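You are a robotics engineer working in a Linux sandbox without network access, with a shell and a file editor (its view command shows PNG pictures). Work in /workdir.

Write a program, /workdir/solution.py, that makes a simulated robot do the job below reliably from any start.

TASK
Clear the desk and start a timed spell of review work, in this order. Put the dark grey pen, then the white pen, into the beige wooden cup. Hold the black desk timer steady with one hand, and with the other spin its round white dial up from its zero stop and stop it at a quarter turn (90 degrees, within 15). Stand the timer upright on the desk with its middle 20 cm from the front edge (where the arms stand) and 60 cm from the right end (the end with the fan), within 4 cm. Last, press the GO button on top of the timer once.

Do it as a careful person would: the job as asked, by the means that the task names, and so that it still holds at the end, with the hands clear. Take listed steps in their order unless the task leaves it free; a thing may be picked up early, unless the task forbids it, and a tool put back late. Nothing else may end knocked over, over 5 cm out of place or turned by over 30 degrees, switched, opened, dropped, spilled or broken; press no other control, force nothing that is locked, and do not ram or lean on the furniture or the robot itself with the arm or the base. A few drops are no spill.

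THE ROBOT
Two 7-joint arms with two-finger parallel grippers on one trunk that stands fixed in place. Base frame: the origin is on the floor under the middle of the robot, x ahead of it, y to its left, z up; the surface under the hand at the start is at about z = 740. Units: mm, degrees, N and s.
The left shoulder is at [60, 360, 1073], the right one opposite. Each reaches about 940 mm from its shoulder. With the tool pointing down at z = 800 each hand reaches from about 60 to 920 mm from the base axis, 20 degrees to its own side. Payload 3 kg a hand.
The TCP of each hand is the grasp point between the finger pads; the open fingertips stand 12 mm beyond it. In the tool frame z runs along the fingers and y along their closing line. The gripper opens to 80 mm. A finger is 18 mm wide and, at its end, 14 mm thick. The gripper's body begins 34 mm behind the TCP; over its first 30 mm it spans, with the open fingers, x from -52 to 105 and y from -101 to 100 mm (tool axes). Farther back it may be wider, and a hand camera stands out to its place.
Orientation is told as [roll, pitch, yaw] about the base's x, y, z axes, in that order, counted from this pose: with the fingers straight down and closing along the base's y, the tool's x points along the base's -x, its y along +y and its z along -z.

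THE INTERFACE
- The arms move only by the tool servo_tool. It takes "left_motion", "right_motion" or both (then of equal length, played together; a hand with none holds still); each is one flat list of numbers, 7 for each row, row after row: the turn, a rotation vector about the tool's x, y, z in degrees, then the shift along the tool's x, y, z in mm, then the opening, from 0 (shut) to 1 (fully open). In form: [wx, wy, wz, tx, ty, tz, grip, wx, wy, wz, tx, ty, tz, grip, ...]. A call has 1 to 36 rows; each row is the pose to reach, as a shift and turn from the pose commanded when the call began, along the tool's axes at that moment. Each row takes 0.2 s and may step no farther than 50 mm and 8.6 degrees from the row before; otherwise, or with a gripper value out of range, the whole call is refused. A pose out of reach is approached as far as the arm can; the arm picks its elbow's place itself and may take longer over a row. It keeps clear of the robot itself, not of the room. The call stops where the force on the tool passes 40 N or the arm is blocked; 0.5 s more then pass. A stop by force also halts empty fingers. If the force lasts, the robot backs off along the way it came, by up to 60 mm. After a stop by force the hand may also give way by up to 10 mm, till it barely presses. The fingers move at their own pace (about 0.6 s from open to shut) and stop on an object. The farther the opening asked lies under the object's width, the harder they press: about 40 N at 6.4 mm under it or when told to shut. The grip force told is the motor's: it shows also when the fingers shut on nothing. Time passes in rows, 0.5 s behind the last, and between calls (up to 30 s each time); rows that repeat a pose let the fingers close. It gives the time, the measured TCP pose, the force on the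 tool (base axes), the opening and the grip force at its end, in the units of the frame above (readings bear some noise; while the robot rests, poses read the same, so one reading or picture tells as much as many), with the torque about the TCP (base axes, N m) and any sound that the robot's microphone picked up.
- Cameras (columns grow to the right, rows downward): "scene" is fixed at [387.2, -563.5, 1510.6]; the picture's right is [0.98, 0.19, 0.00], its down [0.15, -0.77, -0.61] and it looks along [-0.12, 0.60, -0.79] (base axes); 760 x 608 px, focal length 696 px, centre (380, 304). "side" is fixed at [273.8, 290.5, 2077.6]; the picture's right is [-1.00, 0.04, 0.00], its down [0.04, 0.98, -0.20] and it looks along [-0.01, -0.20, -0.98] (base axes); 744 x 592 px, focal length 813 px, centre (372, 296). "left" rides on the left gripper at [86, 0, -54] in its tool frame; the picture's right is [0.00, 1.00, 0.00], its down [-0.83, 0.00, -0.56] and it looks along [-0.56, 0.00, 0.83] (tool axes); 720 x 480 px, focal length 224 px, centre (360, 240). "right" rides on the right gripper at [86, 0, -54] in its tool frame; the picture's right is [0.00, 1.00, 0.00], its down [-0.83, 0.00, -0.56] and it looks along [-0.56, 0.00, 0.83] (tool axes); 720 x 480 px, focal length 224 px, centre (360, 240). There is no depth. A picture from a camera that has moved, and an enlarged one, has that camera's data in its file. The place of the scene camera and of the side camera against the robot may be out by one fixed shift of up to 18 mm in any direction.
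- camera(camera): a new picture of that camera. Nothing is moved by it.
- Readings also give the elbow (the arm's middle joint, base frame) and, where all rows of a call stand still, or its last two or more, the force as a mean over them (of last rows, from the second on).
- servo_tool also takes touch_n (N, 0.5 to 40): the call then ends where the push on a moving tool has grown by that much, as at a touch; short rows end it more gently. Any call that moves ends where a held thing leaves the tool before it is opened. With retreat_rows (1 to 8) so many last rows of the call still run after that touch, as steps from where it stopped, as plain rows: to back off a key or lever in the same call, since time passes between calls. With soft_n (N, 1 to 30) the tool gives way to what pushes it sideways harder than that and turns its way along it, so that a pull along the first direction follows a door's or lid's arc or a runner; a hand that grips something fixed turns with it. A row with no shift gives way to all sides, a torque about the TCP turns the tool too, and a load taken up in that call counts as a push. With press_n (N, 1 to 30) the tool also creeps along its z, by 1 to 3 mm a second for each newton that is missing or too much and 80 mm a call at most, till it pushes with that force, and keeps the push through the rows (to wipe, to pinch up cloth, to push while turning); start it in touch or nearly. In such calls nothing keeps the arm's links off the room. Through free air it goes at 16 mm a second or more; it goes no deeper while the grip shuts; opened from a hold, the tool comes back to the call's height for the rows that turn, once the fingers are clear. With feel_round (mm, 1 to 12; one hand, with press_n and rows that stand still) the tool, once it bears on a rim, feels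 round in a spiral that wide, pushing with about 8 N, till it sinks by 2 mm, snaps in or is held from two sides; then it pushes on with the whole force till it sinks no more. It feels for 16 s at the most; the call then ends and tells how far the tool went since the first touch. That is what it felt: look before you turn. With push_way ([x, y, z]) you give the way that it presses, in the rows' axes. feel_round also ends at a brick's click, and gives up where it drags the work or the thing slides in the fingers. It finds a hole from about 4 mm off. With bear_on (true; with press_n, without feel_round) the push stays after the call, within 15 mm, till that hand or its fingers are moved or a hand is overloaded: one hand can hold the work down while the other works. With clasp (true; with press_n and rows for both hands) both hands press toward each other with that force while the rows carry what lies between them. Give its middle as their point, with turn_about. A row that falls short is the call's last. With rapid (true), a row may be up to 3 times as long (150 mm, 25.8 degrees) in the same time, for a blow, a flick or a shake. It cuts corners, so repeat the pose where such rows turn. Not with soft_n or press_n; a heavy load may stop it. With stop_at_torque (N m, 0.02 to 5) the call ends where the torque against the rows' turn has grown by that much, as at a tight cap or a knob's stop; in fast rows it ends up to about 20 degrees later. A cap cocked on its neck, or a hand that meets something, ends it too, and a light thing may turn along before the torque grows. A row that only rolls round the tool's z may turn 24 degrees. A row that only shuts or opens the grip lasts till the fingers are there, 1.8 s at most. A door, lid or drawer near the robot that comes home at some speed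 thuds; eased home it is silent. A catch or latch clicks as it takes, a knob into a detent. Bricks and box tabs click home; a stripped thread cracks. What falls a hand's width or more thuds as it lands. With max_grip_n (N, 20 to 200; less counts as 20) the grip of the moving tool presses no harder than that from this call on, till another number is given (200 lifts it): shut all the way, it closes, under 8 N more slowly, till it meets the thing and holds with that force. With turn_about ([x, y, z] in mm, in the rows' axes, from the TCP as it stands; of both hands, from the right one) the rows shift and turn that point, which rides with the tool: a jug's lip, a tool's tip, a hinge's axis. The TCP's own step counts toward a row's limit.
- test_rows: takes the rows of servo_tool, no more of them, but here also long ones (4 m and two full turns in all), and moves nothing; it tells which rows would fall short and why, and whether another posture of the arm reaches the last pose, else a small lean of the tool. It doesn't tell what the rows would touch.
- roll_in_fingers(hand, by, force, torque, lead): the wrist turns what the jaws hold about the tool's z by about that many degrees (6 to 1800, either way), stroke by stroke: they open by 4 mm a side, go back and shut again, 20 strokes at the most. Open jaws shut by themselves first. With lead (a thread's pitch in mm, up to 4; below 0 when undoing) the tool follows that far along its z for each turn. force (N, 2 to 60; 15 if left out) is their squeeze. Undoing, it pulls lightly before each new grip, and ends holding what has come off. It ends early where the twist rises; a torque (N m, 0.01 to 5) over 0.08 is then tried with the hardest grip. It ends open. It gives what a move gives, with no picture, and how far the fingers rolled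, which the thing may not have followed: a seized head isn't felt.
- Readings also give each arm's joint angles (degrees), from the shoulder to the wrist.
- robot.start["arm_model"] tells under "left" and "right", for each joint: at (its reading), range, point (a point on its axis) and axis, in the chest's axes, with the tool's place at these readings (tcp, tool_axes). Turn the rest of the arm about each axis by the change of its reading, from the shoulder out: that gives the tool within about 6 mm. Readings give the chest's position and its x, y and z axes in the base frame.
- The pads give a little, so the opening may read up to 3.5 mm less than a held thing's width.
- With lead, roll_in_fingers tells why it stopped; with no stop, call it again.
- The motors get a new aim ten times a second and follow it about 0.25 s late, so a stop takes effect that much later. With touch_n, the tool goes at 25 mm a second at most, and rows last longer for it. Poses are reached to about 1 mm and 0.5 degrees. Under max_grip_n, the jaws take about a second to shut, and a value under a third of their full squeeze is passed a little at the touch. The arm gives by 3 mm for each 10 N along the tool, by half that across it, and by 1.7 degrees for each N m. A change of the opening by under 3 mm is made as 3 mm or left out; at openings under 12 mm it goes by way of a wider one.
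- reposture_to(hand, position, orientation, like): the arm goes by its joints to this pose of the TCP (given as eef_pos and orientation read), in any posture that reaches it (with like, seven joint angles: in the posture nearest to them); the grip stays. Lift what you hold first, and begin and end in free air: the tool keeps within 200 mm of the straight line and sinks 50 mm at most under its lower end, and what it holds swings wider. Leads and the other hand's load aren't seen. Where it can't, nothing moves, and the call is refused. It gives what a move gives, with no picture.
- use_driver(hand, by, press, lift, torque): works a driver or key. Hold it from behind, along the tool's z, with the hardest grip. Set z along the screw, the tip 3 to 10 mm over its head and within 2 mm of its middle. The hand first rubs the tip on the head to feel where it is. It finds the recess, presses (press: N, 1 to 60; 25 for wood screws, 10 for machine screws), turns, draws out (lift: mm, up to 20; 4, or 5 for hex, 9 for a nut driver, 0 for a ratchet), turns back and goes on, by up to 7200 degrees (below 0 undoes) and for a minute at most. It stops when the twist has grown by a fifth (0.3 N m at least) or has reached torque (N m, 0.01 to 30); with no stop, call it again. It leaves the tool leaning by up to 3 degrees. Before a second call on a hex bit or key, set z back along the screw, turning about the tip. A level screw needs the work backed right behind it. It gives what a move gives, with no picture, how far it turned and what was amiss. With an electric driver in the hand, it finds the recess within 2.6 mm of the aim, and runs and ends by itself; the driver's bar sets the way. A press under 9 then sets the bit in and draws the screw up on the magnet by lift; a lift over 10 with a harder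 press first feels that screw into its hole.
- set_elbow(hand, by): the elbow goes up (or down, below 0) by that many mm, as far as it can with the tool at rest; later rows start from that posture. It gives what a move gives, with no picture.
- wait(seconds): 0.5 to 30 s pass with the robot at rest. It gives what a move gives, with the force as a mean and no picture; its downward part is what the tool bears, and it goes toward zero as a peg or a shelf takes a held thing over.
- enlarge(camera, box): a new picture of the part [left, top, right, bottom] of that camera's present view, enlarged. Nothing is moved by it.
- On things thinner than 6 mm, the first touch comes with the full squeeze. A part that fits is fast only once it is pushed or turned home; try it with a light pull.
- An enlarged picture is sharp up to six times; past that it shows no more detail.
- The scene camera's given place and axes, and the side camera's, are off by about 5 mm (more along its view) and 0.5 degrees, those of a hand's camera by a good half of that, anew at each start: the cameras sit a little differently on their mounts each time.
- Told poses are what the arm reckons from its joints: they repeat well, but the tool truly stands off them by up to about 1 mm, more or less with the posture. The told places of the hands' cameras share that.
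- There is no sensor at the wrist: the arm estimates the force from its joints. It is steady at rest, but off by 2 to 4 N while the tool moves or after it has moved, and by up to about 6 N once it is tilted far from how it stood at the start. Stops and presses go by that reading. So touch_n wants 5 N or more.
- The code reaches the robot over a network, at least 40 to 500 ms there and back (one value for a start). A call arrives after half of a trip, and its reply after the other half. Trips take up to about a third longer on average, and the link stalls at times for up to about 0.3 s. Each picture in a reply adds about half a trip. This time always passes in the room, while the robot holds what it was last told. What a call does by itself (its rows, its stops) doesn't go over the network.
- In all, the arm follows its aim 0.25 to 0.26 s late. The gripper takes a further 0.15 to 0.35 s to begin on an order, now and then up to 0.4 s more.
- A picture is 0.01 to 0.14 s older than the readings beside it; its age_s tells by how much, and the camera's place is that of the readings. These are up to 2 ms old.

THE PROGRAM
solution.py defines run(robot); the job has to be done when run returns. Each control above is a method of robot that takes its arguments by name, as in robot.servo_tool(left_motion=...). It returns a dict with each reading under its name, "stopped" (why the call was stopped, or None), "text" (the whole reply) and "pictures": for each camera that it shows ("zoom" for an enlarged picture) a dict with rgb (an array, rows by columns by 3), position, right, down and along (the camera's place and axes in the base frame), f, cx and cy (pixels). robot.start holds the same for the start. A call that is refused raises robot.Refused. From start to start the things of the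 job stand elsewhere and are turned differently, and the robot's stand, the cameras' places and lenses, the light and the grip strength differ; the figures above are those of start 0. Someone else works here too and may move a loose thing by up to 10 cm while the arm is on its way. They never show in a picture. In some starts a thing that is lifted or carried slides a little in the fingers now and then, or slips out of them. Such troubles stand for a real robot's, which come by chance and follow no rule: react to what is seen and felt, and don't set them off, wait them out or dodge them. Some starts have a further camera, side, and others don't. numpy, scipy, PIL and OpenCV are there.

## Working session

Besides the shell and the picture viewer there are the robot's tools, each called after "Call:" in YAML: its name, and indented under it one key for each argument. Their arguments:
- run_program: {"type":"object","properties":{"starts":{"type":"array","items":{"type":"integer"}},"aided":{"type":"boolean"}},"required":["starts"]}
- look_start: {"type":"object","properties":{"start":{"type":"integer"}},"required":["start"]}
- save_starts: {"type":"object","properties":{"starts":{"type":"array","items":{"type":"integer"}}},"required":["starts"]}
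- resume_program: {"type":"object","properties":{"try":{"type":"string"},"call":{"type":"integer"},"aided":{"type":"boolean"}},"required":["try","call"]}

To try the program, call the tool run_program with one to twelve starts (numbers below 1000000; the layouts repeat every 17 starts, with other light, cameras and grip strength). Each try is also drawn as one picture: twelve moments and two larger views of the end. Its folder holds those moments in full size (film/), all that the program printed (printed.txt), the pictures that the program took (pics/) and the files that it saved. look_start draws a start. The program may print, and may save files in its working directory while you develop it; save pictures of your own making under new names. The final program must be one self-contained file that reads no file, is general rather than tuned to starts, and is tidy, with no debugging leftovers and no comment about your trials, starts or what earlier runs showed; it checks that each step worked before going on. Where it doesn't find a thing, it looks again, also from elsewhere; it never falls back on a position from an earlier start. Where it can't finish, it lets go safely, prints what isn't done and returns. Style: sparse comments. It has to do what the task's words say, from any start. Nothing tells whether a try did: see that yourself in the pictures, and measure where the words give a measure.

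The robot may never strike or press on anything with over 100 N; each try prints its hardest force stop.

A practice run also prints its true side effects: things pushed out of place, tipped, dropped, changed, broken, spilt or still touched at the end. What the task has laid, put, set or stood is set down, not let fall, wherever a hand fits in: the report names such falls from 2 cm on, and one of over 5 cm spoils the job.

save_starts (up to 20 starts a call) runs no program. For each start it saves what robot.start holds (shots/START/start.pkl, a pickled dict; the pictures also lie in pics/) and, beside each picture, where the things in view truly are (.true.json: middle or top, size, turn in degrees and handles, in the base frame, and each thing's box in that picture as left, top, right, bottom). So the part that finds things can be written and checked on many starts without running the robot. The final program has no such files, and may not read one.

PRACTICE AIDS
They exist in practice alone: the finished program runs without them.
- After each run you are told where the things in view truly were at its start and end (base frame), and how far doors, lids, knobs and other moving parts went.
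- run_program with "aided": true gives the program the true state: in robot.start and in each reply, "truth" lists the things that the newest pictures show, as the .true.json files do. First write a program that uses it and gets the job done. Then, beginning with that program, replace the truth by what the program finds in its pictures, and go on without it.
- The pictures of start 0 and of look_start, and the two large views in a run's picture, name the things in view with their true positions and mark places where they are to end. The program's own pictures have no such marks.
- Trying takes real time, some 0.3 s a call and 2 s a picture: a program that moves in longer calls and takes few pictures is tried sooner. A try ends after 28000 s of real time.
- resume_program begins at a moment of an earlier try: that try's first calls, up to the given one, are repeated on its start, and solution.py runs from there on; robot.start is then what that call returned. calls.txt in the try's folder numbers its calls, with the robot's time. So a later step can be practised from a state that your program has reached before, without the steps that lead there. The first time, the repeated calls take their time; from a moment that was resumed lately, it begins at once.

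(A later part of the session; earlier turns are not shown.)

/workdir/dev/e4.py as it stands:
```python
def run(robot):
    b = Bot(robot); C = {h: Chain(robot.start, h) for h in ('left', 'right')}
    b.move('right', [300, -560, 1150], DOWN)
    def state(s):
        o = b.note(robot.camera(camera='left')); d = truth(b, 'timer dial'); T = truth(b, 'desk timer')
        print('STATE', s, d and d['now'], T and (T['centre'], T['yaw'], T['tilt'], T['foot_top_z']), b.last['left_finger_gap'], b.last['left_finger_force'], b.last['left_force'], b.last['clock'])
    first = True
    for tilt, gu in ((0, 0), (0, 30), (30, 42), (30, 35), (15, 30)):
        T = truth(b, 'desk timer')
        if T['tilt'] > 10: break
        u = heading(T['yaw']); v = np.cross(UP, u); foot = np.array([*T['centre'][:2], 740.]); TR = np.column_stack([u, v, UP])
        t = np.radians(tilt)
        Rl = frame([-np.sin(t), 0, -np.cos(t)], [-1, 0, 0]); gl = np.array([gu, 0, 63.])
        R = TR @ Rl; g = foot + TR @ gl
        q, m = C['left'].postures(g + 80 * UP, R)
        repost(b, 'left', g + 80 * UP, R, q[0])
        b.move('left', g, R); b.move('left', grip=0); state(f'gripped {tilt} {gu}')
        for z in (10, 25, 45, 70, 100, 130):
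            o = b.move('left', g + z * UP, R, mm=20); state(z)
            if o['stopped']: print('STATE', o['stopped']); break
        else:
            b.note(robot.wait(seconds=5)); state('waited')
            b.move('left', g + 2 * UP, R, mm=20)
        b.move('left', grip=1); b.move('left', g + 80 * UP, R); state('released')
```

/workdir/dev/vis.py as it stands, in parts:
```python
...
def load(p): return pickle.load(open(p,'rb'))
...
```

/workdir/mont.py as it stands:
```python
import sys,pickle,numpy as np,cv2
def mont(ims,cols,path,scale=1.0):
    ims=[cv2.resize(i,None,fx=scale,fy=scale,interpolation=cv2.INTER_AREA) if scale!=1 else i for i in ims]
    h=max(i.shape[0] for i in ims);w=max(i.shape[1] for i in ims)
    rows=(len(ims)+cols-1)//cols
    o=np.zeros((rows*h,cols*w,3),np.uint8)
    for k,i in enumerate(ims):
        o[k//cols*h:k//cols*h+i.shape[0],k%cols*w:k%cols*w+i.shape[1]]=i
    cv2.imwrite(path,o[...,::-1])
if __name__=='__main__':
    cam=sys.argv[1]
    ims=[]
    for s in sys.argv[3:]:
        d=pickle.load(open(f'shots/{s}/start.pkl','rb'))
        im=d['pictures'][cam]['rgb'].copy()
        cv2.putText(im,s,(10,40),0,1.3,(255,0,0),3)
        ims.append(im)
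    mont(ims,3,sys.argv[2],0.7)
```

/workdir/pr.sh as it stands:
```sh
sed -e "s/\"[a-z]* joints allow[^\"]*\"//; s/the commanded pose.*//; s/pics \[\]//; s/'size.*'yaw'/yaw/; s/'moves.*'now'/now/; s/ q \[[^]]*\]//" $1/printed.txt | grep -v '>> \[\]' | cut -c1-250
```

```bash
cd /workdir; for r in $(ls -d runs/* | tail -2); do echo $r; grep STATE $r/printed.txt | cut -c7-150; done
```

```text
runs/005_start0
gripped 0 0 -0.0 ([314.0, 11.0, 782.0], 77.0, 0, [740.0, 823.0]) 48.9 39.9 [0.0, 0.1, 0.5] 11.2
10 -0.0 ([314.0, 9.0, 792.0], 77.0, 1, [750.0, 834.0]) 48.9 39.8 [-0.3, 0.4, -0.8] 12.3
25 -0.0 ([314.0, 10.0, 806.0], 77.0, 0, [764.0, 847.0]) 48.9 39.9 [-0.7, -0.5, -1.0] 13.4
45 -0.0 ([198.0, -81.0, 117.0], 46.0, 100, [46.0, 189.0]) 15.8 0.0 [0.3, 0.9, 1.2] 15.1
stopped in row 2 (left hand): the held thing left the tool; the commanded pose is now the measured one
released 0.0 ([186.0, -95.0, 108.0], -114.0, 90, [46.0, 171.0]) 80.0 0.0 [-0.6, 0.6, -0.3] 17.7
runs/005_start2
gripped 0 0 0.3 ([377.0, 95.0, 782.0], 104.0, 0, [740.0, 823.0]) 49.4 36.0 [-0.2, 0.6, -0.6] 10.8
10 0.3 ([377.0, 95.0, 791.0], 104.0, 0, [750.0, 833.0]) 49.4 35.9 [-0.7, 0.5, -4.0] 11.7
25 0.3 ([377.0, 95.0, 807.0], 104.0, 0, [765.0, 849.0]) 49.1 35.9 [-0.7, -0.1, -2.9] 12.6
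45 0.3 ([376.0, 95.0, 826.0], 104.0, 1, [784.0, 868.0]) 49.1 35.9 [-0.3, 1.1, -2.5] 13.4
70 0.3 ([378.0, 95.0, 852.0], 104.0, 0, [810.0, 894.0]) 49.1 36.2 [1.3, 0.2, -2.3] 14.6
100 0.3 ([376.0, 95.0, 881.0], 104.0, 0, [840.0, 923.0]) 49.1 36.1 [0.4, -0.4, -2.7] 15.7
130 0.2 ([377.0, 95.0, 912.0], 104.0, 1, [870.0, 954.0]) 49.1 36.0 [0.2, 0.2, -2.3] 16.7
waited 0.2 ([377.0, 95.0, 912.0], 104.0, 1, [870.0, 954.0]) 49.1 35.3 [0.1, 0.2, -2.2] 22.4
released 0.2 ([376.0, 95.0, 782.0], 104.0, 0, [740.0, 823.0]) 80.0 0.0 [-0.7, 1.4, -0.3] 26.4
gripped 0 30 0.2 ([376.0, 95.0, 782.0], 104.0, 0, [740.0, 823.0]) 44.9 36.1 [-1.2, 1.1, -0.2] 32.0
10 0.2 ([376.0, 95.0, 791.0], 104.0, 0, [750.0, 833.0]) 44.9 35.7 [-1.3, 0.8, -1.5] 33.0
25 0.2 ([375.0, 95.0, 806.0], 104.0, 0, [764.0, 848.0]) 44.9 35.1 [-0.8, 0.6, -1.8] 33.9
45 0.2 ([376.0, 95.0, 826.0], 104.0, 0, [784.0, 867.0]) 44.9 35.4 [0.0, 0.0, -3.8] 34.8
70 0.2 ([376.0, 95.0, 851.0], 104.0, 0, [809.0, 893.0]) 44.9 35.8 [0.2, 0.3, -2.9] 35.8
100 0.2 ([377.0, 96.0, 881.0], 104.0, 0, [839.0, 923.0]) 44.9 36.0 [0.0, -0.3, -2.8] 36.9
130 0.2 ([376.0, 94.0, 911.0], 104.0, 0, [869.0, 953.0]) 44.9 35.8 [0.6, 0.5, -2.8] 38.0
waited 0.2 ([376.0, 94.0, 911.0], 104.0, 0, [869.0, 953.0]) 44.9 35.6 [0.7, 1.0, -2.4] 43.6
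released 0.2 ([375.0, 94.0, 782.0], 104.0, 0, [740.0, 823.0]) 79.8 0.0 [-0.3, -0.9, -0.2] 48.0
gripped 30 42 0.2 ([375.0, 94.0, 782.0], 104.0, 0, [740.0, 823.0]) 44.9 35.8 [-0.3, 1.6, -0.2] 57.4
10 0.2 ([375.0, 94.0, 790.0], 105.0, 0, [748.0, 832.0]) 44.9 35.5 [-0.1, 0.8, -2.3] 58.5
25 0.2 ([375.0, 93.0, 806.0], 104.0, 0, [764.0, 847.0]) 44.9 35.2 [0.2, 2.1, -1.5] 59.3
45 0.2 ([375.0, 94.0, 825.0], 105.0, 0, [784.0, 867.0]) 44.9 35.5 [1.2, 1.4, -3.1] 60.4
70 0.2 ([375.0, 94.0, 851.0], 104.0, 0, [809.0, 893.0]) 44.9 36.0 [-0.5, 1.8, -2.6] 61.5
100 0.2 ([375.0, 95.0, 881.0], 105.0, 0, [839.0, 923.0]) 44.9 36.0 [-1.0, 1.6, -2.5] 62.5
130 0.2 ([375.0, 94.0, 910.0], 104.0, 0, [869.0, 952.0]) 44.9 35.9 [-0.2, 1.9, -3.6] 63.6
waited 0.2 ([375.0, 94.0, 910.0], 104.0, 0, [868.0, 952.0]) 44.9 35.9 [-0.1, 1.9, -3.7] 69.2
released 0.2 ([376.0, 94.0, 782.0], 104.0, 0, [740.0, 823.0]) 79.8 0.1 [0.1, 1.7, 0.0] 73.4
gripped 30 35 0.2 ([376.0, 94.0, 782.0], 104.0, 0, [740.0, 823.0]) 44.9 36.1 [0.3, 1.8, 0.8] 77.2
10 0.2 ([376.0, 94.0, 791.0], 104.0, 0, [749.0, 833.0]) 44.9 35.3 [-0.6, 1.3, -2.0] 78.0
25 0.2 ([376.0, 94.0, 807.0], 104.0, 0, [765.0, 849.0]) 44.9 36.0 [-0.7, 1.9, -2.6] 78.9
45 0.2 ([376.0, 94.0, 827.0], 104.0, 0, [785.0, 869.0]) 44.9 36.6 [-1.2, 0.8, -4.1] 79.7
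70 0.2 ([375.0, 94.0, 851.0], 104.0, 0, [809.0, 893.0]) 44.9 36.0 [-0.8, 1.5, -2.8] 80.8
100 0.2 ([376.0, 93.0, 882.0], 104.0, 0, [840.0, 923.0]) 44.9 36.2 [-0.6, 1.8, -3.5] 82.0
130 0.2 ([376.0, 94.0, 912.0], 104.0, 0, [870.0, 953.0]) 44.9 35.6 [-0.6, 1.4, -3.9] 83.0
waited 0.2 ([376.0, 94.0, 912.0], 104.0, 0, [870.0, 953.0]) 44.9 35.7 [-0.7, 1.6, -3.7] 88.7
released 0.2 ([376.0, 93.0, 782.0], 104.0, 0, [740.0, 823.0]) 79.8 0.1 [-0.1, 1.2, -0.9] 92.8
gripped 15 30 0.2 ([376.0, 93.0, 782.0], 104.0, 0, [740.0, 823.0]) 44.9 35.6 [0.7, 0.3, -0.7] 103.8
10 0.2 ([376.0, 93.0, 789.0], 104.0, 1, [747.0, 832.0]) 44.9 35.9 [-0.3, 0.7, -2.6] 104.7
25 0.2 ([376.0, 92.0, 806.0], 104.0, 0, [764.0, 848.0]) 44.9 36.0 [1.2, -0.2, -2.9] 105.9
45 0.2 ([375.0, 93.0, 825.0], 104.0, 0, [783.0, 867.0]) 44.9 35.6 [-0.7, 0.2, -3.9] 106.8
70 0.2 ([376.0, 93.0, 851.0], 104.0, 1, [808.0, 893.0]) 44.9 35.8 [0.1, 0.6, -4.2] 107.9
100 0.2 ([376.0, 93.0, 880.0], 104.0, 0, [838.0, 922.0]) 44.9 35.7 [-0.4, 1.5, -3.1] 108.9
130 0.2 ([377.0, 93.0, 911.0], 104.0, 0, [869.0, 953.0]) 44.9 35.9 [0.5, 0.1, -2.9] 110.0
waited 0.2 ([377.0, 93.0, 911.0], 104.0, 0, [869.0, 953.0]) 44.9 35.5 [0.7, 0.3, -3.2] 115.6
released 0.2 ([376.0, 93.0, 782.0], 104.0, 0, [740.0, 823.0]) 79.8 0.0 [-0.6, 0.6, -1.2] 120.0
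```

```bash
cd /workdir/dev && sed -e 's/for tilt, gu in .*/for tilt, gu in ((30, 35), (30, 35)):/; s/grip=0)/grip=40.5 \/ 80)/; s/for z in (10, 25, 45, 70, 100, 130)/for z in (10, 25, 45, 70, 100)/' e4.py > e5.py && (cat lib0.py kin.py; sed '/^def run/,$d' e2.py; cat e5.py) > ../solution.py; cd ..; python3 - <<'E'
from mont import mont
import cv2,glob
fs=sorted(glob.glob('runs/004_start0/film/*'))[2:6]+sorted(glob.glob('runs/005_start0/film/*'))[7:11]
print(fs)
mont([cv2.imread(f)[150:500,250:600,::-1] for f in fs],4,'v/m.png',1)
E
```

```text
['runs/004_start0/film/02_7s.png', 'runs/004_start0/film/03_15s.png', 'runs/004_start0/film/04_22s.png', 'runs/004_start0/film/05_22s.png', 'runs/005_start0/film/07_13s.png', 'runs/005_start0/film/08_13s.png', 'runs/005_start0/film/09_13s.png', 'runs/005_start0/film/10_18s.png']
```

Call:
run_program:
  starts: [0]
  aided: true

```text
start 0: the program ran to its end; ended at 46 s after 41 calls; force stops 0; side effects: none; picture: runs/006_start0/film.png
truly, at the start (base frame, mm): pen middle [450.0, 327.0, 744.0], turned 147.0 degrees; wooden pen cup middle [432.0, -277.0, 782.0], turned 150.0 degrees; pen middle [446.0, -96.0, 745.0], turned 91.0 degrees; desk timer middle [316.0, 10.0, 782.0], turned 78.0 degrees; timer dial middle [338.0, -23.0, 784.0], turned to 0.0 degrees (shut 0.0, open 300.0); desk front strip top [420.0, 250.0, 740.0], turned -90.0 degrees; timer start button middle [322.0, 39.0, 823.0], slid to -0.0 (shut 0.0, open 2.0); rubber stamp middle [670.0, -380.0, 779.0], turned -85.0 degrees; right arrow key middle [724.0, 260.0, 746.0], slid to -0.0 (shut 0.0, open 1.0); right shift key middle [743.0, 261.0, 747.0], slid to -0.0 (shut 0.0, open 1.0); up arrow key middle [741.0, 283.0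, 747.0], slid to -0.0 (shut 0.0, open 1.0); ink pad middle [804.0, -380.0, 746.0], turned -90.0 degrees; note sheet middle [702.0, 369.0, 749.0], its own corners [[685.0, 261.0, 743.0], [803.0, 326.0, 752.0], [719.0, 477.0, 752.0], [602.0, 411.0, 741.0]], 100% lying open; highlighter middle [855.0, -140.0, 749.0], turned -75.0 degrees; booklet middle [693.0, 382.0, 747.0], its own corners [[689.0, 256.0, 743.0], [696.0, 260.0, 745.0], [584.0, 438.0, 740.0], [578.0, 434.0, 740.0]], 52% lying open; enter key middle [762.0, 268.0, 748.0], slid to -0.0 (shut 0.0, open 1.0)
truly, at the end (base frame, mm): pen middle [450.0, 327.0, 744.0], turned 147.0 degrees; wooden pen cup middle [432.0, -277.0, 782.0], turned 150.0 degrees; pen middle [446.0, -96.0, 745.0], turned 91.0 degrees; desk timer middle [315.0, 9.0, 782.0], turned 78.0 degrees; timer dial middle [337.0, -24.0, 784.0], turned to 0.0 degrees (shut 0.0, open 300.0); desk front strip top [420.0, 250.0, 740.0], turned -90.0 degrees; timer start button middle [322.0, 39.0, 823.0], slid to -0.0 (shut 0.0, open 2.0)
truly, parts that move: timer dial turns from 0 (shut) to 300 (open) degrees: 0 at the start, 0 to 0 on the way, 0 at the end; timer start button slides from 0 (shut) to 2 (open) mm: -0 at the start, -0 to -0 on the way, -0 at the end; right arrow key slides from 0 (shut) to 1 (open) mm: -0 at the start, -0 to -0 on the way, -0 at the end; right shift key slides from 0 (shut) to 1 (open) mm: -0 at the start, -0 to -0 on the way, -0 at the end; up arrow key slides from 0 (shut) to 1 (open) mm: -0 at the start, -0 to -0 on the way, -0 at the end; enter key slides from 0 (shut) to 1 (open) mm: -0 at the start, -0 to -0 on the way, -0 at the end; quote key slides from 0 (shut) to 1 (open) mm: -0 at the start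, -0 to -0 on the way, -0 at the end; left mouse button slides from 0 (shut) to 1 (open) mm: -0 at the start, -0 to -0 on the way, -0 at the end
4.5, 58.9] [0.62 0.36 0.3 ] 1.2000000000000028 None gap 79.8
left err [-0.48 -0.94  0.2 ] [0.05 0.1  0.09] F [-2.0, -0.2, 0.7] T [-0.03, -0.1, -0.11] gap 79.8 0.1 q [46.4, 13.6, 3.8, 149.3, 95.8, 22.5, 35.4] None pics [] t 27.8
left err [ 0.2  0.1 -0.3] [-0.  -0.1  0. ] F [-1.7, 0.1, 1.0] T [-0.21, -0.15, -0.1] gap 44.9 24.3 q [46.4, 13.7, 3.8, 149.3, 95.9, 22.4, 35.4] None pics [] t 29.8
STATE gripped 30 35 0.0 ([316.0, 9.0, 782.0], 78.0, 0, [740.0, 823.0]) 44.9 24.3 [-1.7, 0.1, 1.0] 29.8
left err [-0.58  0.06 -0.5 ] [-0.  -0.2  0. ] F [-1.1, 2.0, -1.7] T [-0.08, 0.0, -0.16] gap 44.9 23.6 q [46.5, 11.6, 3.8, 150.4, 93.3, 22.3, 38.3] None pics [] t 30.9
STATE 10 0.0 ([316.0, 10.0, 792.0], 78.0, 0, [750.0, 834.0]) 44.9 23.6 [-1.1, 2.0, -1.7] 30.9
left err [0.02 0.16 0.8 ] [ 0.05 -0.1   0.09] F [-1.7, 0.9, -0.9] T [-0.05, -0.05, -0.15] gap 44.9 24.5 q [46.4, 8.4, 3.9, 151.8, 89.2, 22.5, 42.8] None pics [] t 32.0
STATE 25 0.0 ([316.0, 10.0, 807.0], 78.0, 0, [766.0, 849.0]) 44.9 24.5 [-1.7, 0.9, -0.9] 32.0
left err [ 0.02  0.36 -0.7 ] [-0.05  0.4  -0.43] F [-1.0, 1.6, -2.2] T [-0.16, -0.02, -0.17] gap 44.9 23.6 q [46.2, 4.6, 3.8, 153.5, 85.0, 23.3, 47.9] None pics [] t 33.1
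STATE 45 0.0 ([316.0, 10.0, 827.0], 79.0, 0, [784.0, 869.0]) 44.9 23.6 [-1.0, 1.6, -2.2] 33.1
left err [0.42 0.36 0.  ] [ 0.1  -0.1   0.17] F [-0.8, -0.2, -0.8] T [0.09, 0.06, -0.12] gap 44.9 23.8 q [46.1, -0.6, 3.7, 155.5, 77.3, 23.8, 55.5] None pics [] t 34.4
STATE 70 0.0 ([317.0, 10.0, 852.0], 78.0, 0, [810.0, 894.0]) 44.9 23.8 [-0.8, -0.2, -0.8] 34.4
left err [0.02 0.26 0.1 ] [ 0.1  -0.1   0.17] F [-0.7, 0.3, -0.8] T [0.05, 0.01, -0.27] gap 44.9 23.9 q [45.3, -6.5, 3.8, 157.3, 68.7, 25.7, 64.5] None pics [] t 35.7
STATE 100 0.0 ([316.0, 10.0, 882.0], 78.0, 0, [840.0, 924.0]) 44.9 23.9 [-0.7, 0.3, -0.8] 35.7
STATE waited 0.0 ([316.0, 10.0, 882.0], 78.0, 0, [840.0, 924.0]) 44.9 24.1 [-0.8, 0.1, -0.5] 41.6
left err [-0.48 -1.04 -0.4 ] [-0.15  0.   -0.09] F [-1.2, -1.0, -2.1] T [0.06, 0.08, 0.04] gap 44.9 24.2 q [49.0, 13.2, 1.2, 149.5, 95.2, 23.1, 36.5] None pics [] t 43.6
left err [-0.1  0.4  0.8] [0. 0. 0.] F [-1.9, 0.4, 0.0] T [-0.16, -0.01, 0.03] gap 79.8 0.1 q [48.9, 13.1, 1.3, 149.6, 95.0, 23.1, 36.7] None pics [] t 44.9
left err [ 0.12  0.76 -0.9 ] [-0.2  -0.1  -0.17] F [-0.2, -0.6, 0.3] T [-0.04, 0.15, 0.01] gap 79.8 0.1 q [48.4, -2.5, 1.0, 156.2, 74.1, 24.5, 59.0] None pics [] t 45.9
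STATE released 0.0 ([315.0, 9.0, 782.0], 78.0, 0, [740.0, 823.0]) 79.8 0.1 [-0.2, -0.6, 0.3] 45.9
```

```bash
cd /workdir; for r in $(ls -d runs/* | tail -1); do echo $r; grep STATE $r/printed.txt | cut -c7-150; done
```

```text
runs/006_start0
gripped 30 35 0.0 ([315.0, 10.0, 782.0], 78.0, 0, [740.0, 823.0]) 44.9 23.9 [-0.1, 0.1, 0.2] 9.4
10 0.0 ([316.0, 10.0, 791.0], 78.0, 0, [749.0, 833.0]) 44.9 23.7 [-1.9, 0.2, -3.1] 10.5
25 0.0 ([316.0, 10.0, 807.0], 78.0, 0, [765.0, 849.0]) 44.9 24.1 [-1.6, 1.9, -2.6] 11.6
45 0.0 ([316.0, 10.0, 826.0], 78.0, 0, [784.0, 868.0]) 44.9 24.3 [-1.6, 1.5, -1.0] 12.7
70 0.0 ([316.0, 10.0, 853.0], 78.0, 0, [811.0, 894.0]) 44.9 24.1 [-1.1, 1.5, -2.2] 14.0
100 0.0 ([316.0, 10.0, 881.0], 78.0, 0, [839.0, 923.0]) 44.9 24.1 [-1.7, 1.1, -1.9] 15.3
waited 0.0 ([316.0, 10.0, 881.0], 78.0, 0, [839.0, 923.0]) 44.9 24.4 [-1.8, 1.2, -1.6] 21.2
released 0.0 ([316.0, 9.0, 782.0], 78.0, 0, [740.0, 823.0]) 79.8 0.1 [1.3, 1.2, 0.8] 25.4
gripped 30 35 0.0 ([316.0, 9.0, 782.0], 78.0, 0, [740.0, 823.0]) 44.9 24.3 [-1.7, 0.1, 1.0] 29.8
10 0.0 ([316.0, 10.0, 792.0], 78.0, 0, [750.0, 834.0]) 44.9 23.6 [-1.1, 2.0, -1.7] 30.9
25 0.0 ([316.0, 10.0, 807.0], 78.0, 0, [766.0, 849.0]) 44.9 24.5 [-1.7, 0.9, -0.9] 32.0
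45 0.0 ([316.0, 10.0, 827.0], 79.0, 0, [784.0, 869.0]) 44.9 23.6 [-1.0, 1.6, -2.2] 33.1
70 0.0 ([317.0, 10.0, 852.0], 78.0, 0, [810.0, 894.0]) 44.9 23.8 [-0.8, -0.2, -0.8] 34.4
100 0.0 ([316.0, 10.0, 882.0], 78.0, 0, [840.0, 924.0]) 44.9 23.9 [-0.7, 0.3, -0.8] 35.7
waited 0.0 ([316.0, 10.0, 882.0], 78.0, 0, [840.0, 924.0]) 44.9 24.1 [-0.8, 0.1, -0.5] 41.6
released 0.0 ([315.0, 9.0, 782.0], 78.0, 0, [740.0, 823.0]) 79.8 0.1 [-0.2, -0.6, 0.3] 45.9
```

```bash
cd /workdir
cd dev && cat > a_head.py <<'E'
"""Pens into the cup, the timer's dial to a quarter turn, the timer to its place, GO."""
from collections import namedtuple

import cv2
import numpy as np
from scipy import ndimage
from scipy.spatial.transform import Rotation as Rot

DESK = 740.0
UP = np.array([0., 0., 1.])
HAND_DOWN = np.diag([-1., 1., -1.])

Pen = namedtuple('Pen', 'name length width dark')
GREY_PEN = Pen('dark grey pen', 135., 8.5, True)
WHITE_PEN = Pen('white pen', 122., 10., False)

CUP_RADIUS, CUP_INNER, CUP_HEIGHT, CUP_FLOOR = 31., 26., 85., 6.

# The timer's frame: origin under its middle, x toward the display's end, the face toward -y, z up.
TIMER_SIZE = np.array([125., 45., 83.])
TIMER_ROUNDING = 9.
DIAL = np.array([-28., -27., 44.])
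DIAL_RADIUS, KNOB_RADIUS, KNOB_FRONT = 25., 11., -45.
BUTTON = np.array([30., 0., 85.])

DIAL_GOAL = 90.
GOAL_FROM_FRONT, GOAL_FROM_END = 200., 600.


class Failed(Exception):
    """An attempt at a step came to nothing."""


class Slipped(Failed):
    """The held thing has left the fingers."""


# ---------------------------------------------------------------- geometry

def unit(v):
    v = np.asarray(v, float)
    return v / np.linalg.norm(v, axis=-1, keepdims=True)


def heading(degrees):
    a = np.radians(degrees)
    return np.stack([np.cos(a), np.sin(a), np.zeros_like(a)], -1)


def bearing(v):
    return np.degrees(np.arctan2(v[1], v[0]))


def wrap(degrees):
    return (degrees + 180) % 360 - 180


def pose(place=(0, 0, 0), turn=np.eye(3)):
    T = np.eye(4)
    T[:3, :3], T[:3, 3] = turn, place
    return T


def shift(*by):
    return pose(np.ravel(by))


def spin(axis, degrees):
    return pose(turn=Rot.from_euler(axis, degrees, degrees=True).as_matrix())


def frame(z, x):
    """Axes with this z, and an x as near as can be to the given one."""
    z = unit(z)
    x = unit(x - z * np.dot(x, z))
    return np.column_stack([x, np.cross(z, x), z])


def apply(T, points):
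    return np.asarray(points) @ T[:3, :3].T + T[:3, 3]


def difference(A, B):
    """Turn (degrees) and shift (mm) from pose A to pose B, in A's axes."""
    D = np.linalg.inv(A) @ B
    return Rot.from_matrix(D[:3, :3]).as_rotvec(degrees=True), D[:3, 3]


def apart(A, B):
    turn, move = difference(A, B)
    return np.linalg.norm(move), np.linalg.norm(turn)


def between(A, B, part):
    turn, move = difference(A, B)
    return A @ pose(move * part, Rot.from_rotvec(turn * part, degrees=True).as_matrix())


def line(A, B, count=5):
    return [between(A, B, part) for part in np.linspace(0, 1, count)]


def ring(radius, height, count=24):
    return radius * heading(np.arange(count) * 360 / count) + height * UP


def box_skin(box, step):
    grid = np.stack(np.meshgrid(*[np.linspace(a, b, int((b - a) / step) + 2) for a, b in box], indexing='ij'), -1)
    outside = np.ones(grid.shape[:3], bool)
    outside[1:-1, 1:-1, 1:-1] = False
    return grid[outside]


def hand_boxes(gap):
    """Fingers (the first four), body, back box, camera, stalk and wrist, as limits along the tool's axes."""
    g = gap / 2
    return np.array([[-9, 9, g, g + 14, -7, 12], [-9, 9, -g - 14, -g, -7, 12],
                     [-11, 11, g + 4, g + 25, -34, -7], [-11, 11, -g - 25, -g - 4, -34, -7],
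                     [-21, 21, -102, 102, -126, -34], [-52, -21, -18, 18, -82, -44],
                     [74, 111, -14, 14, -83, -48], [21, 74, -6, 6, -98, -70],
                     [-46, 46, -46, 46, -260, -92], [-70, 0, 20, 92, -155, -108]], float).reshape(-1, 3, 2)


def hand_skin(gap, step=12):
    return np.vstack([box_skin(box, step) for box in hand_boxes(gap)])


def box_distance(boxes, points):
    beyond = np.maximum(boxes[:, None, :, 0] - points, points - boxes[:, None, :, 1])
    return np.sqrt((np.maximum(beyond, 0) ** 2).sum(2).min(initial=1e6))


def segment(a, b, step=5):
    return np.linspace(a, b, int(np.linalg.norm(np.subtract(b, a)) / step) + 2)


def nearest(a, b):
    return np.linalg.norm(a[:, None] - b, axis=2).min(initial=1e3)


TIMER_BOX = np.column_stack([-TIMER_SIZE * [.5, .5, 0], TIMER_SIZE * [.5, .5, 1]])
DIAL_BOX = np.array([DIAL[0] + [-KNOB_RADIUS, KNOB_RADIUS] * np.ones(2), [KNOB_FRONT, TIMER_BOX[1, 0]],
                     DIAL[2] + [-KNOB_RADIUS, KNOB_RADIUS] * np.ones(2)])
TIMER_SKIN = np.vstack([box_skin(TIMER_BOX, 12), box_skin(DIAL_BOX, 12)])
CUP_SKIN = np.vstack([ring(CUP_RADIUS, z) for z in np.linspace(0, CUP_HEIGHT, 8)])


E
cat > b_arm.py <<'E'
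# ---------------------------------------------------------------- arms

class Chain:
    """Kinematics of one arm, for many postures at once."""

    def __init__(self, start, side):
        model = start['arm_model'][side]
        origin, axes = np.array(start['chest position']), np.array(start['chest axes'])
        self.at = np.array(model['at'])
        self.low, self.high = np.array(model['range']).T
        self.points = origin + np.array(model['point']) @ axes
        self.axes = unit(np.array(model['axis']) @ axes)
        tool = np.array(model['tool_axes']) @ axes
        self.tool = pose(origin + np.array(model['tcp']) @ axes, frame(tool[2], tool[0]))

    def forward(self, q):
        """Tool poses, joint places and joint axes."""
        T = np.tile(np.eye(4), (len(q), 1, 1))
        points, axes = [], []
        for i in range(7):
            points.append(T[:, :3, :3] @ self.points[i] + T[:, :3, 3])
            axes.append(T[:, :3, :3] @ self.axes[i])
            turn = Rot.from_rotvec(np.radians(q[:, i] - self.at[i])[:, None] * self.axes[i])
            T[:, :3, :3] = T[:, :3, :3] @ turn.as_matrix()
            T[:, :3, 3] = points[-1] - T[:, :3, :3] @ self.points[i]
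        return T @ self.tool, np.stack(points, 1), np.stack(axes, 1)

    def seed(self, poses):
        out = poses[:, :3, 3] - 200 * poses[:, :3, 2] - self.points[0]
        q = np.tile([0., 0., 0., 120., 0., 60., 0.], (len(poses), 1))
        q[:, 0] = bearing(out.T) * self.axes[0, 2]
        tools, _, axes = self.forward(q)
        twist = Rot.from_matrix(poses[:, :3, :3] @ tools[:, :3, :3].transpose(0, 2, 1)).as_quat()
        roll = 2 * np.degrees(np.arctan2((twist[:, :3] * axes[:, 6]).sum(1), twist[:, 3]))
        middle = (self.low[6] + self.high[6]) / 2
        q[:, 6] = np.clip(middle + wrap(roll - middle), self.low[6], self.high[6])
        return q

    def inverse(self, poses, q, rounds):
        """Elbow-up postures near q, and their ease: degrees to a joint limit or a singularity, -1 if out of reach."""
        for k in range(rounds):
            tools, points, axes = self.forward(q)
            turn = Rot.from_matrix(poses[:, :3, :3] @ tools[:, :3, :3].transpose(0, 2, 1)).as_rotvec()
            miss = np.hstack([(poses[:, :3, 3] - tools[:, :3, 3]) / 300, turn])
            Jt = np.concatenate([np.cross(axes, tools[:, None, :3, 3] - points) / 300, axes], 2)
            J = Jt.transpose(0, 2, 1)
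            relax = np.maximum(self.low + 30 - q, 0) - np.maximum(q - self.high + 30, 0)
            relax -= q * [0, 0, 0.4, 0, 0.05, 0, 0]
            relax = np.radians(relax)[..., None] * (0.5 if k < rounds - 4 else 0)
            step = Jt @ np.linalg.solve(J @ Jt + 1e-3 * np.eye(6), miss[..., None] - J @ relax) + relax
            step = np.degrees(step[..., 0])
            q = np.clip(q + step / np.maximum(1, np.abs(step).max(1, keepdims=True) / 25), self.low, self.high)
        ease = np.minimum(np.minimum(q - self.low, self.high - q).min(1), 110 * np.linalg.svd(J, compute_uv=False)[:, -1])
        return q, np.where(np.abs(miss).max(1) < 0.005, ease, -1)

    def track(self, paths, q=None):
        """Postures along each path of poses, and each path's least ease."""
        paths = np.asarray(paths)
        if q is None:
            q = self.inverse(paths[:, 0], self.seed(paths[:, 0]), 30)[0]
        q = np.broadcast_to(q, (len(paths), 7))
        postures, eases = [], []
        for k in range(paths.shape[1]):
            q, ease = self.inverse(paths[:, k], q, 10)
            postures.append(q)
            eases.append(ease)
        return np.stack(postures, 1), np.min(eases, 0)


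class Arm:
    def __init__(self, robot, side, readings):
        self.robot, self.side, self.readings = robot, side, readings
        self.sign = 1 if side == 'left' else -1
        self.chain = Chain(robot.start, side)
        self.opening = min(self.gap, 80.)
        self.load = None

    @property
    def tool(self):
        turn = Rot.from_euler('xyz', self.readings[self.side + '_orientation'], degrees=True).as_matrix()
        return pose(self.readings[self.side + '_eef_pos'], turn @ HAND_DOWN)

    @property
    def joints(self):
        return np.array(self.readings[self.side + '_joint angles'], float)

    @property
    def gap(self):
        return self.readings[self.side + '_finger_gap']

    def holds(self, width):
        return abs(self.gap - width) < 4 and self.readings[self.side + '_finger_force'] > 8

    def links(self, q):
        """Centres of balls of about 68 mm radius that cover wrist and forearm."""
        points = self.chain.forward(np.atleast_2d(q))[1]
        return points[:, 4, None] + np.array([0, .15, .3, .5])[:, None] * (points[:, 3] - points[:, 4])[:, None]

    def room(self, poses, postures, obstacles, gap, load=()):
        """Least distance of hand, load and forearm from the obstacles, and of hand and forearm from the desk."""
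        boxes = np.concatenate([hand_boxes(gap), np.reshape(load, (-1, 3, 2))])
        corners = np.vstack([box_skin(box, 1e3) for box in hand_boxes(gap)[4:]])
        least = 1e3
        for T, balls in zip(poses, self.links(postures)):
            near = obstacles[np.linalg.norm(obstacles - apply(T, [0, 0, -70]), axis=1) < 260]
            least = min(least, box_distance(boxes, (near - T[:3, 3]) @ T[:3, :3]), apply(T, corners)[:, 2].min() - DESK,
                        nearest(balls, obstacles) - 68, balls[:, 2].min() - 68 - DESK)
        return least

    def send(self, poses, **options):
        start = self.tool
        rows = [[*np.concatenate(difference(start, T)), self.opening / 80] for T in poses]
        reply = self.robot.servo_tool(**{self.side + '_motion': np.ravel(rows).tolist()}, **options)
        self.readings.update(reply)
        if 'left the tool' in (reply['stopped'] or ''):
            raise Slipped('it slipped out of the fingers')
        return reply

    def follow(self, path, mm=40, degrees=8, **options):
        """Goes through the poses, easing in and out, and returns why it was stopped, or None."""
        path = [self.tool, *path]
        steps = [max(np.divide(apart(A, B), (mm, degrees))) + 1e-6 for A, B in zip(path, path[1:])]
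        marks = np.concatenate([[0], np.cumsum(steps)])
        count = int(np.ceil(marks[-1])) + (2 if marks[-1] > 0.3 else 0)
        pace = np.minimum(np.minimum(np.arange(count) + 1, count - np.arange(count)) / 3, 1)
        spots = np.interp(np.cumsum(pace) / pace.sum() * marks[-1], marks, np.arange(len(path)))
        poses = [between(path[k], path[k + 1], spot - k) for spot in spots for k in [min(int(spot), len(path) - 2)]]
        while poses:
            count = 1
            while count < min(36, len(poses)) and apart(self.tool, poses[count])[1] < 160:
                count += 1
            reply = self.send(poses[:count], **options)
            if reply['stopped']:
                return reply['stopped']
            distance, angle = apart(self.tool, poses[count - 1])
            if distance > 8 or angle > 3:
                return 'the arm fell short'
            poses = poses[count:]
        return None

    def go(self, *path, **options):
        stopped = self.follow(path, **options)
        if stopped:
            raise Failed(f'the {self.side} arm did not get through: {stopped}')

    def grip(self, opening, **options):
        self.opening = float(opening)
        self.send([self.tool], **options)

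    def rise(self, by):
        self.follow([shift(0, 0, by) @ self.tool])

    def look(self, box=None):
        if box is None:
            return View(self.robot.camera(camera=self.side)['pictures'][self.side], self)
        return View(self.robot.enlarge(camera=self.side, box=box)['pictures']['zoom'], self)


E
cat > t3.py <<'E'
import pickle
st=pickle.load(open('/workdir/shots/0/start.pkl','rb'))
c=Chain(st,'left')
for q in ([11.2, -12.5, 7.3, 130.8, 1.8, 61.6, 17.5],[48.2, 27.9, 18.8, 103.9, 75.7, 2.3, -88.9],[50.5, 42.8, 15.5, 91.5, 120.1, 3.3, -136.2],[46.8, 13.1, 3.3, 149.7, 95.0, 22.5, 36.4],[38,60,0,50,0,60,0],[38,70,0,35,0,60,0],[13.8, -50.6, 6.2, 149.8, 4.9, 80.4, 16.9],[40,30,0,100,5,10,0]):
    T,p,a=c.forward(np.array([q],float))
    Jt = np.concatenate([np.cross(a, T[:, None, :3, 3] - p) / 300, a], 2)
    print(q,T[0,:3,3].round(),(110*np.linalg.svd(Jt,compute_uv=False)[:,-1]).round(1))
E
cat a_head.py b_arm.py t3.py > /tmp/t.py && python3 /tmp/t.py
```

```text
[11.2, -12.5, 7.3, 130.8, 1.8, 61.6, 17.5] [ 512.  205. 1082.] [55.]
[48.2, 27.9, 18.8, 103.9, 75.7, 2.3, -88.9] [ 431. -276.  999.] [13.4]
[50.5, 42.8, 15.5, 91.5, 120.1, 3.3, -136.2] [ 431. -277.  869.] [14.5]
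[46.8, 13.1, 3.3, 149.7, 95.0, 22.5, 36.4] [323.  44. 805.] [25.8]
[38, 60, 0, 50, 0, 60, 0] [ 711. -149.  917.] [17.4]
[38, 70, 0, 35, 0, 60, 0] [ 734. -167.  907.] [6.5]
[13.8, -50.6, 6.2, 149.8, 4.9, 80.4, 16.9] [ 330.  250. 1149.] [63.5]
[40, 30, 0, 100, 5, 10, 0] [ 658. -136. 1020.] [29.4]
```

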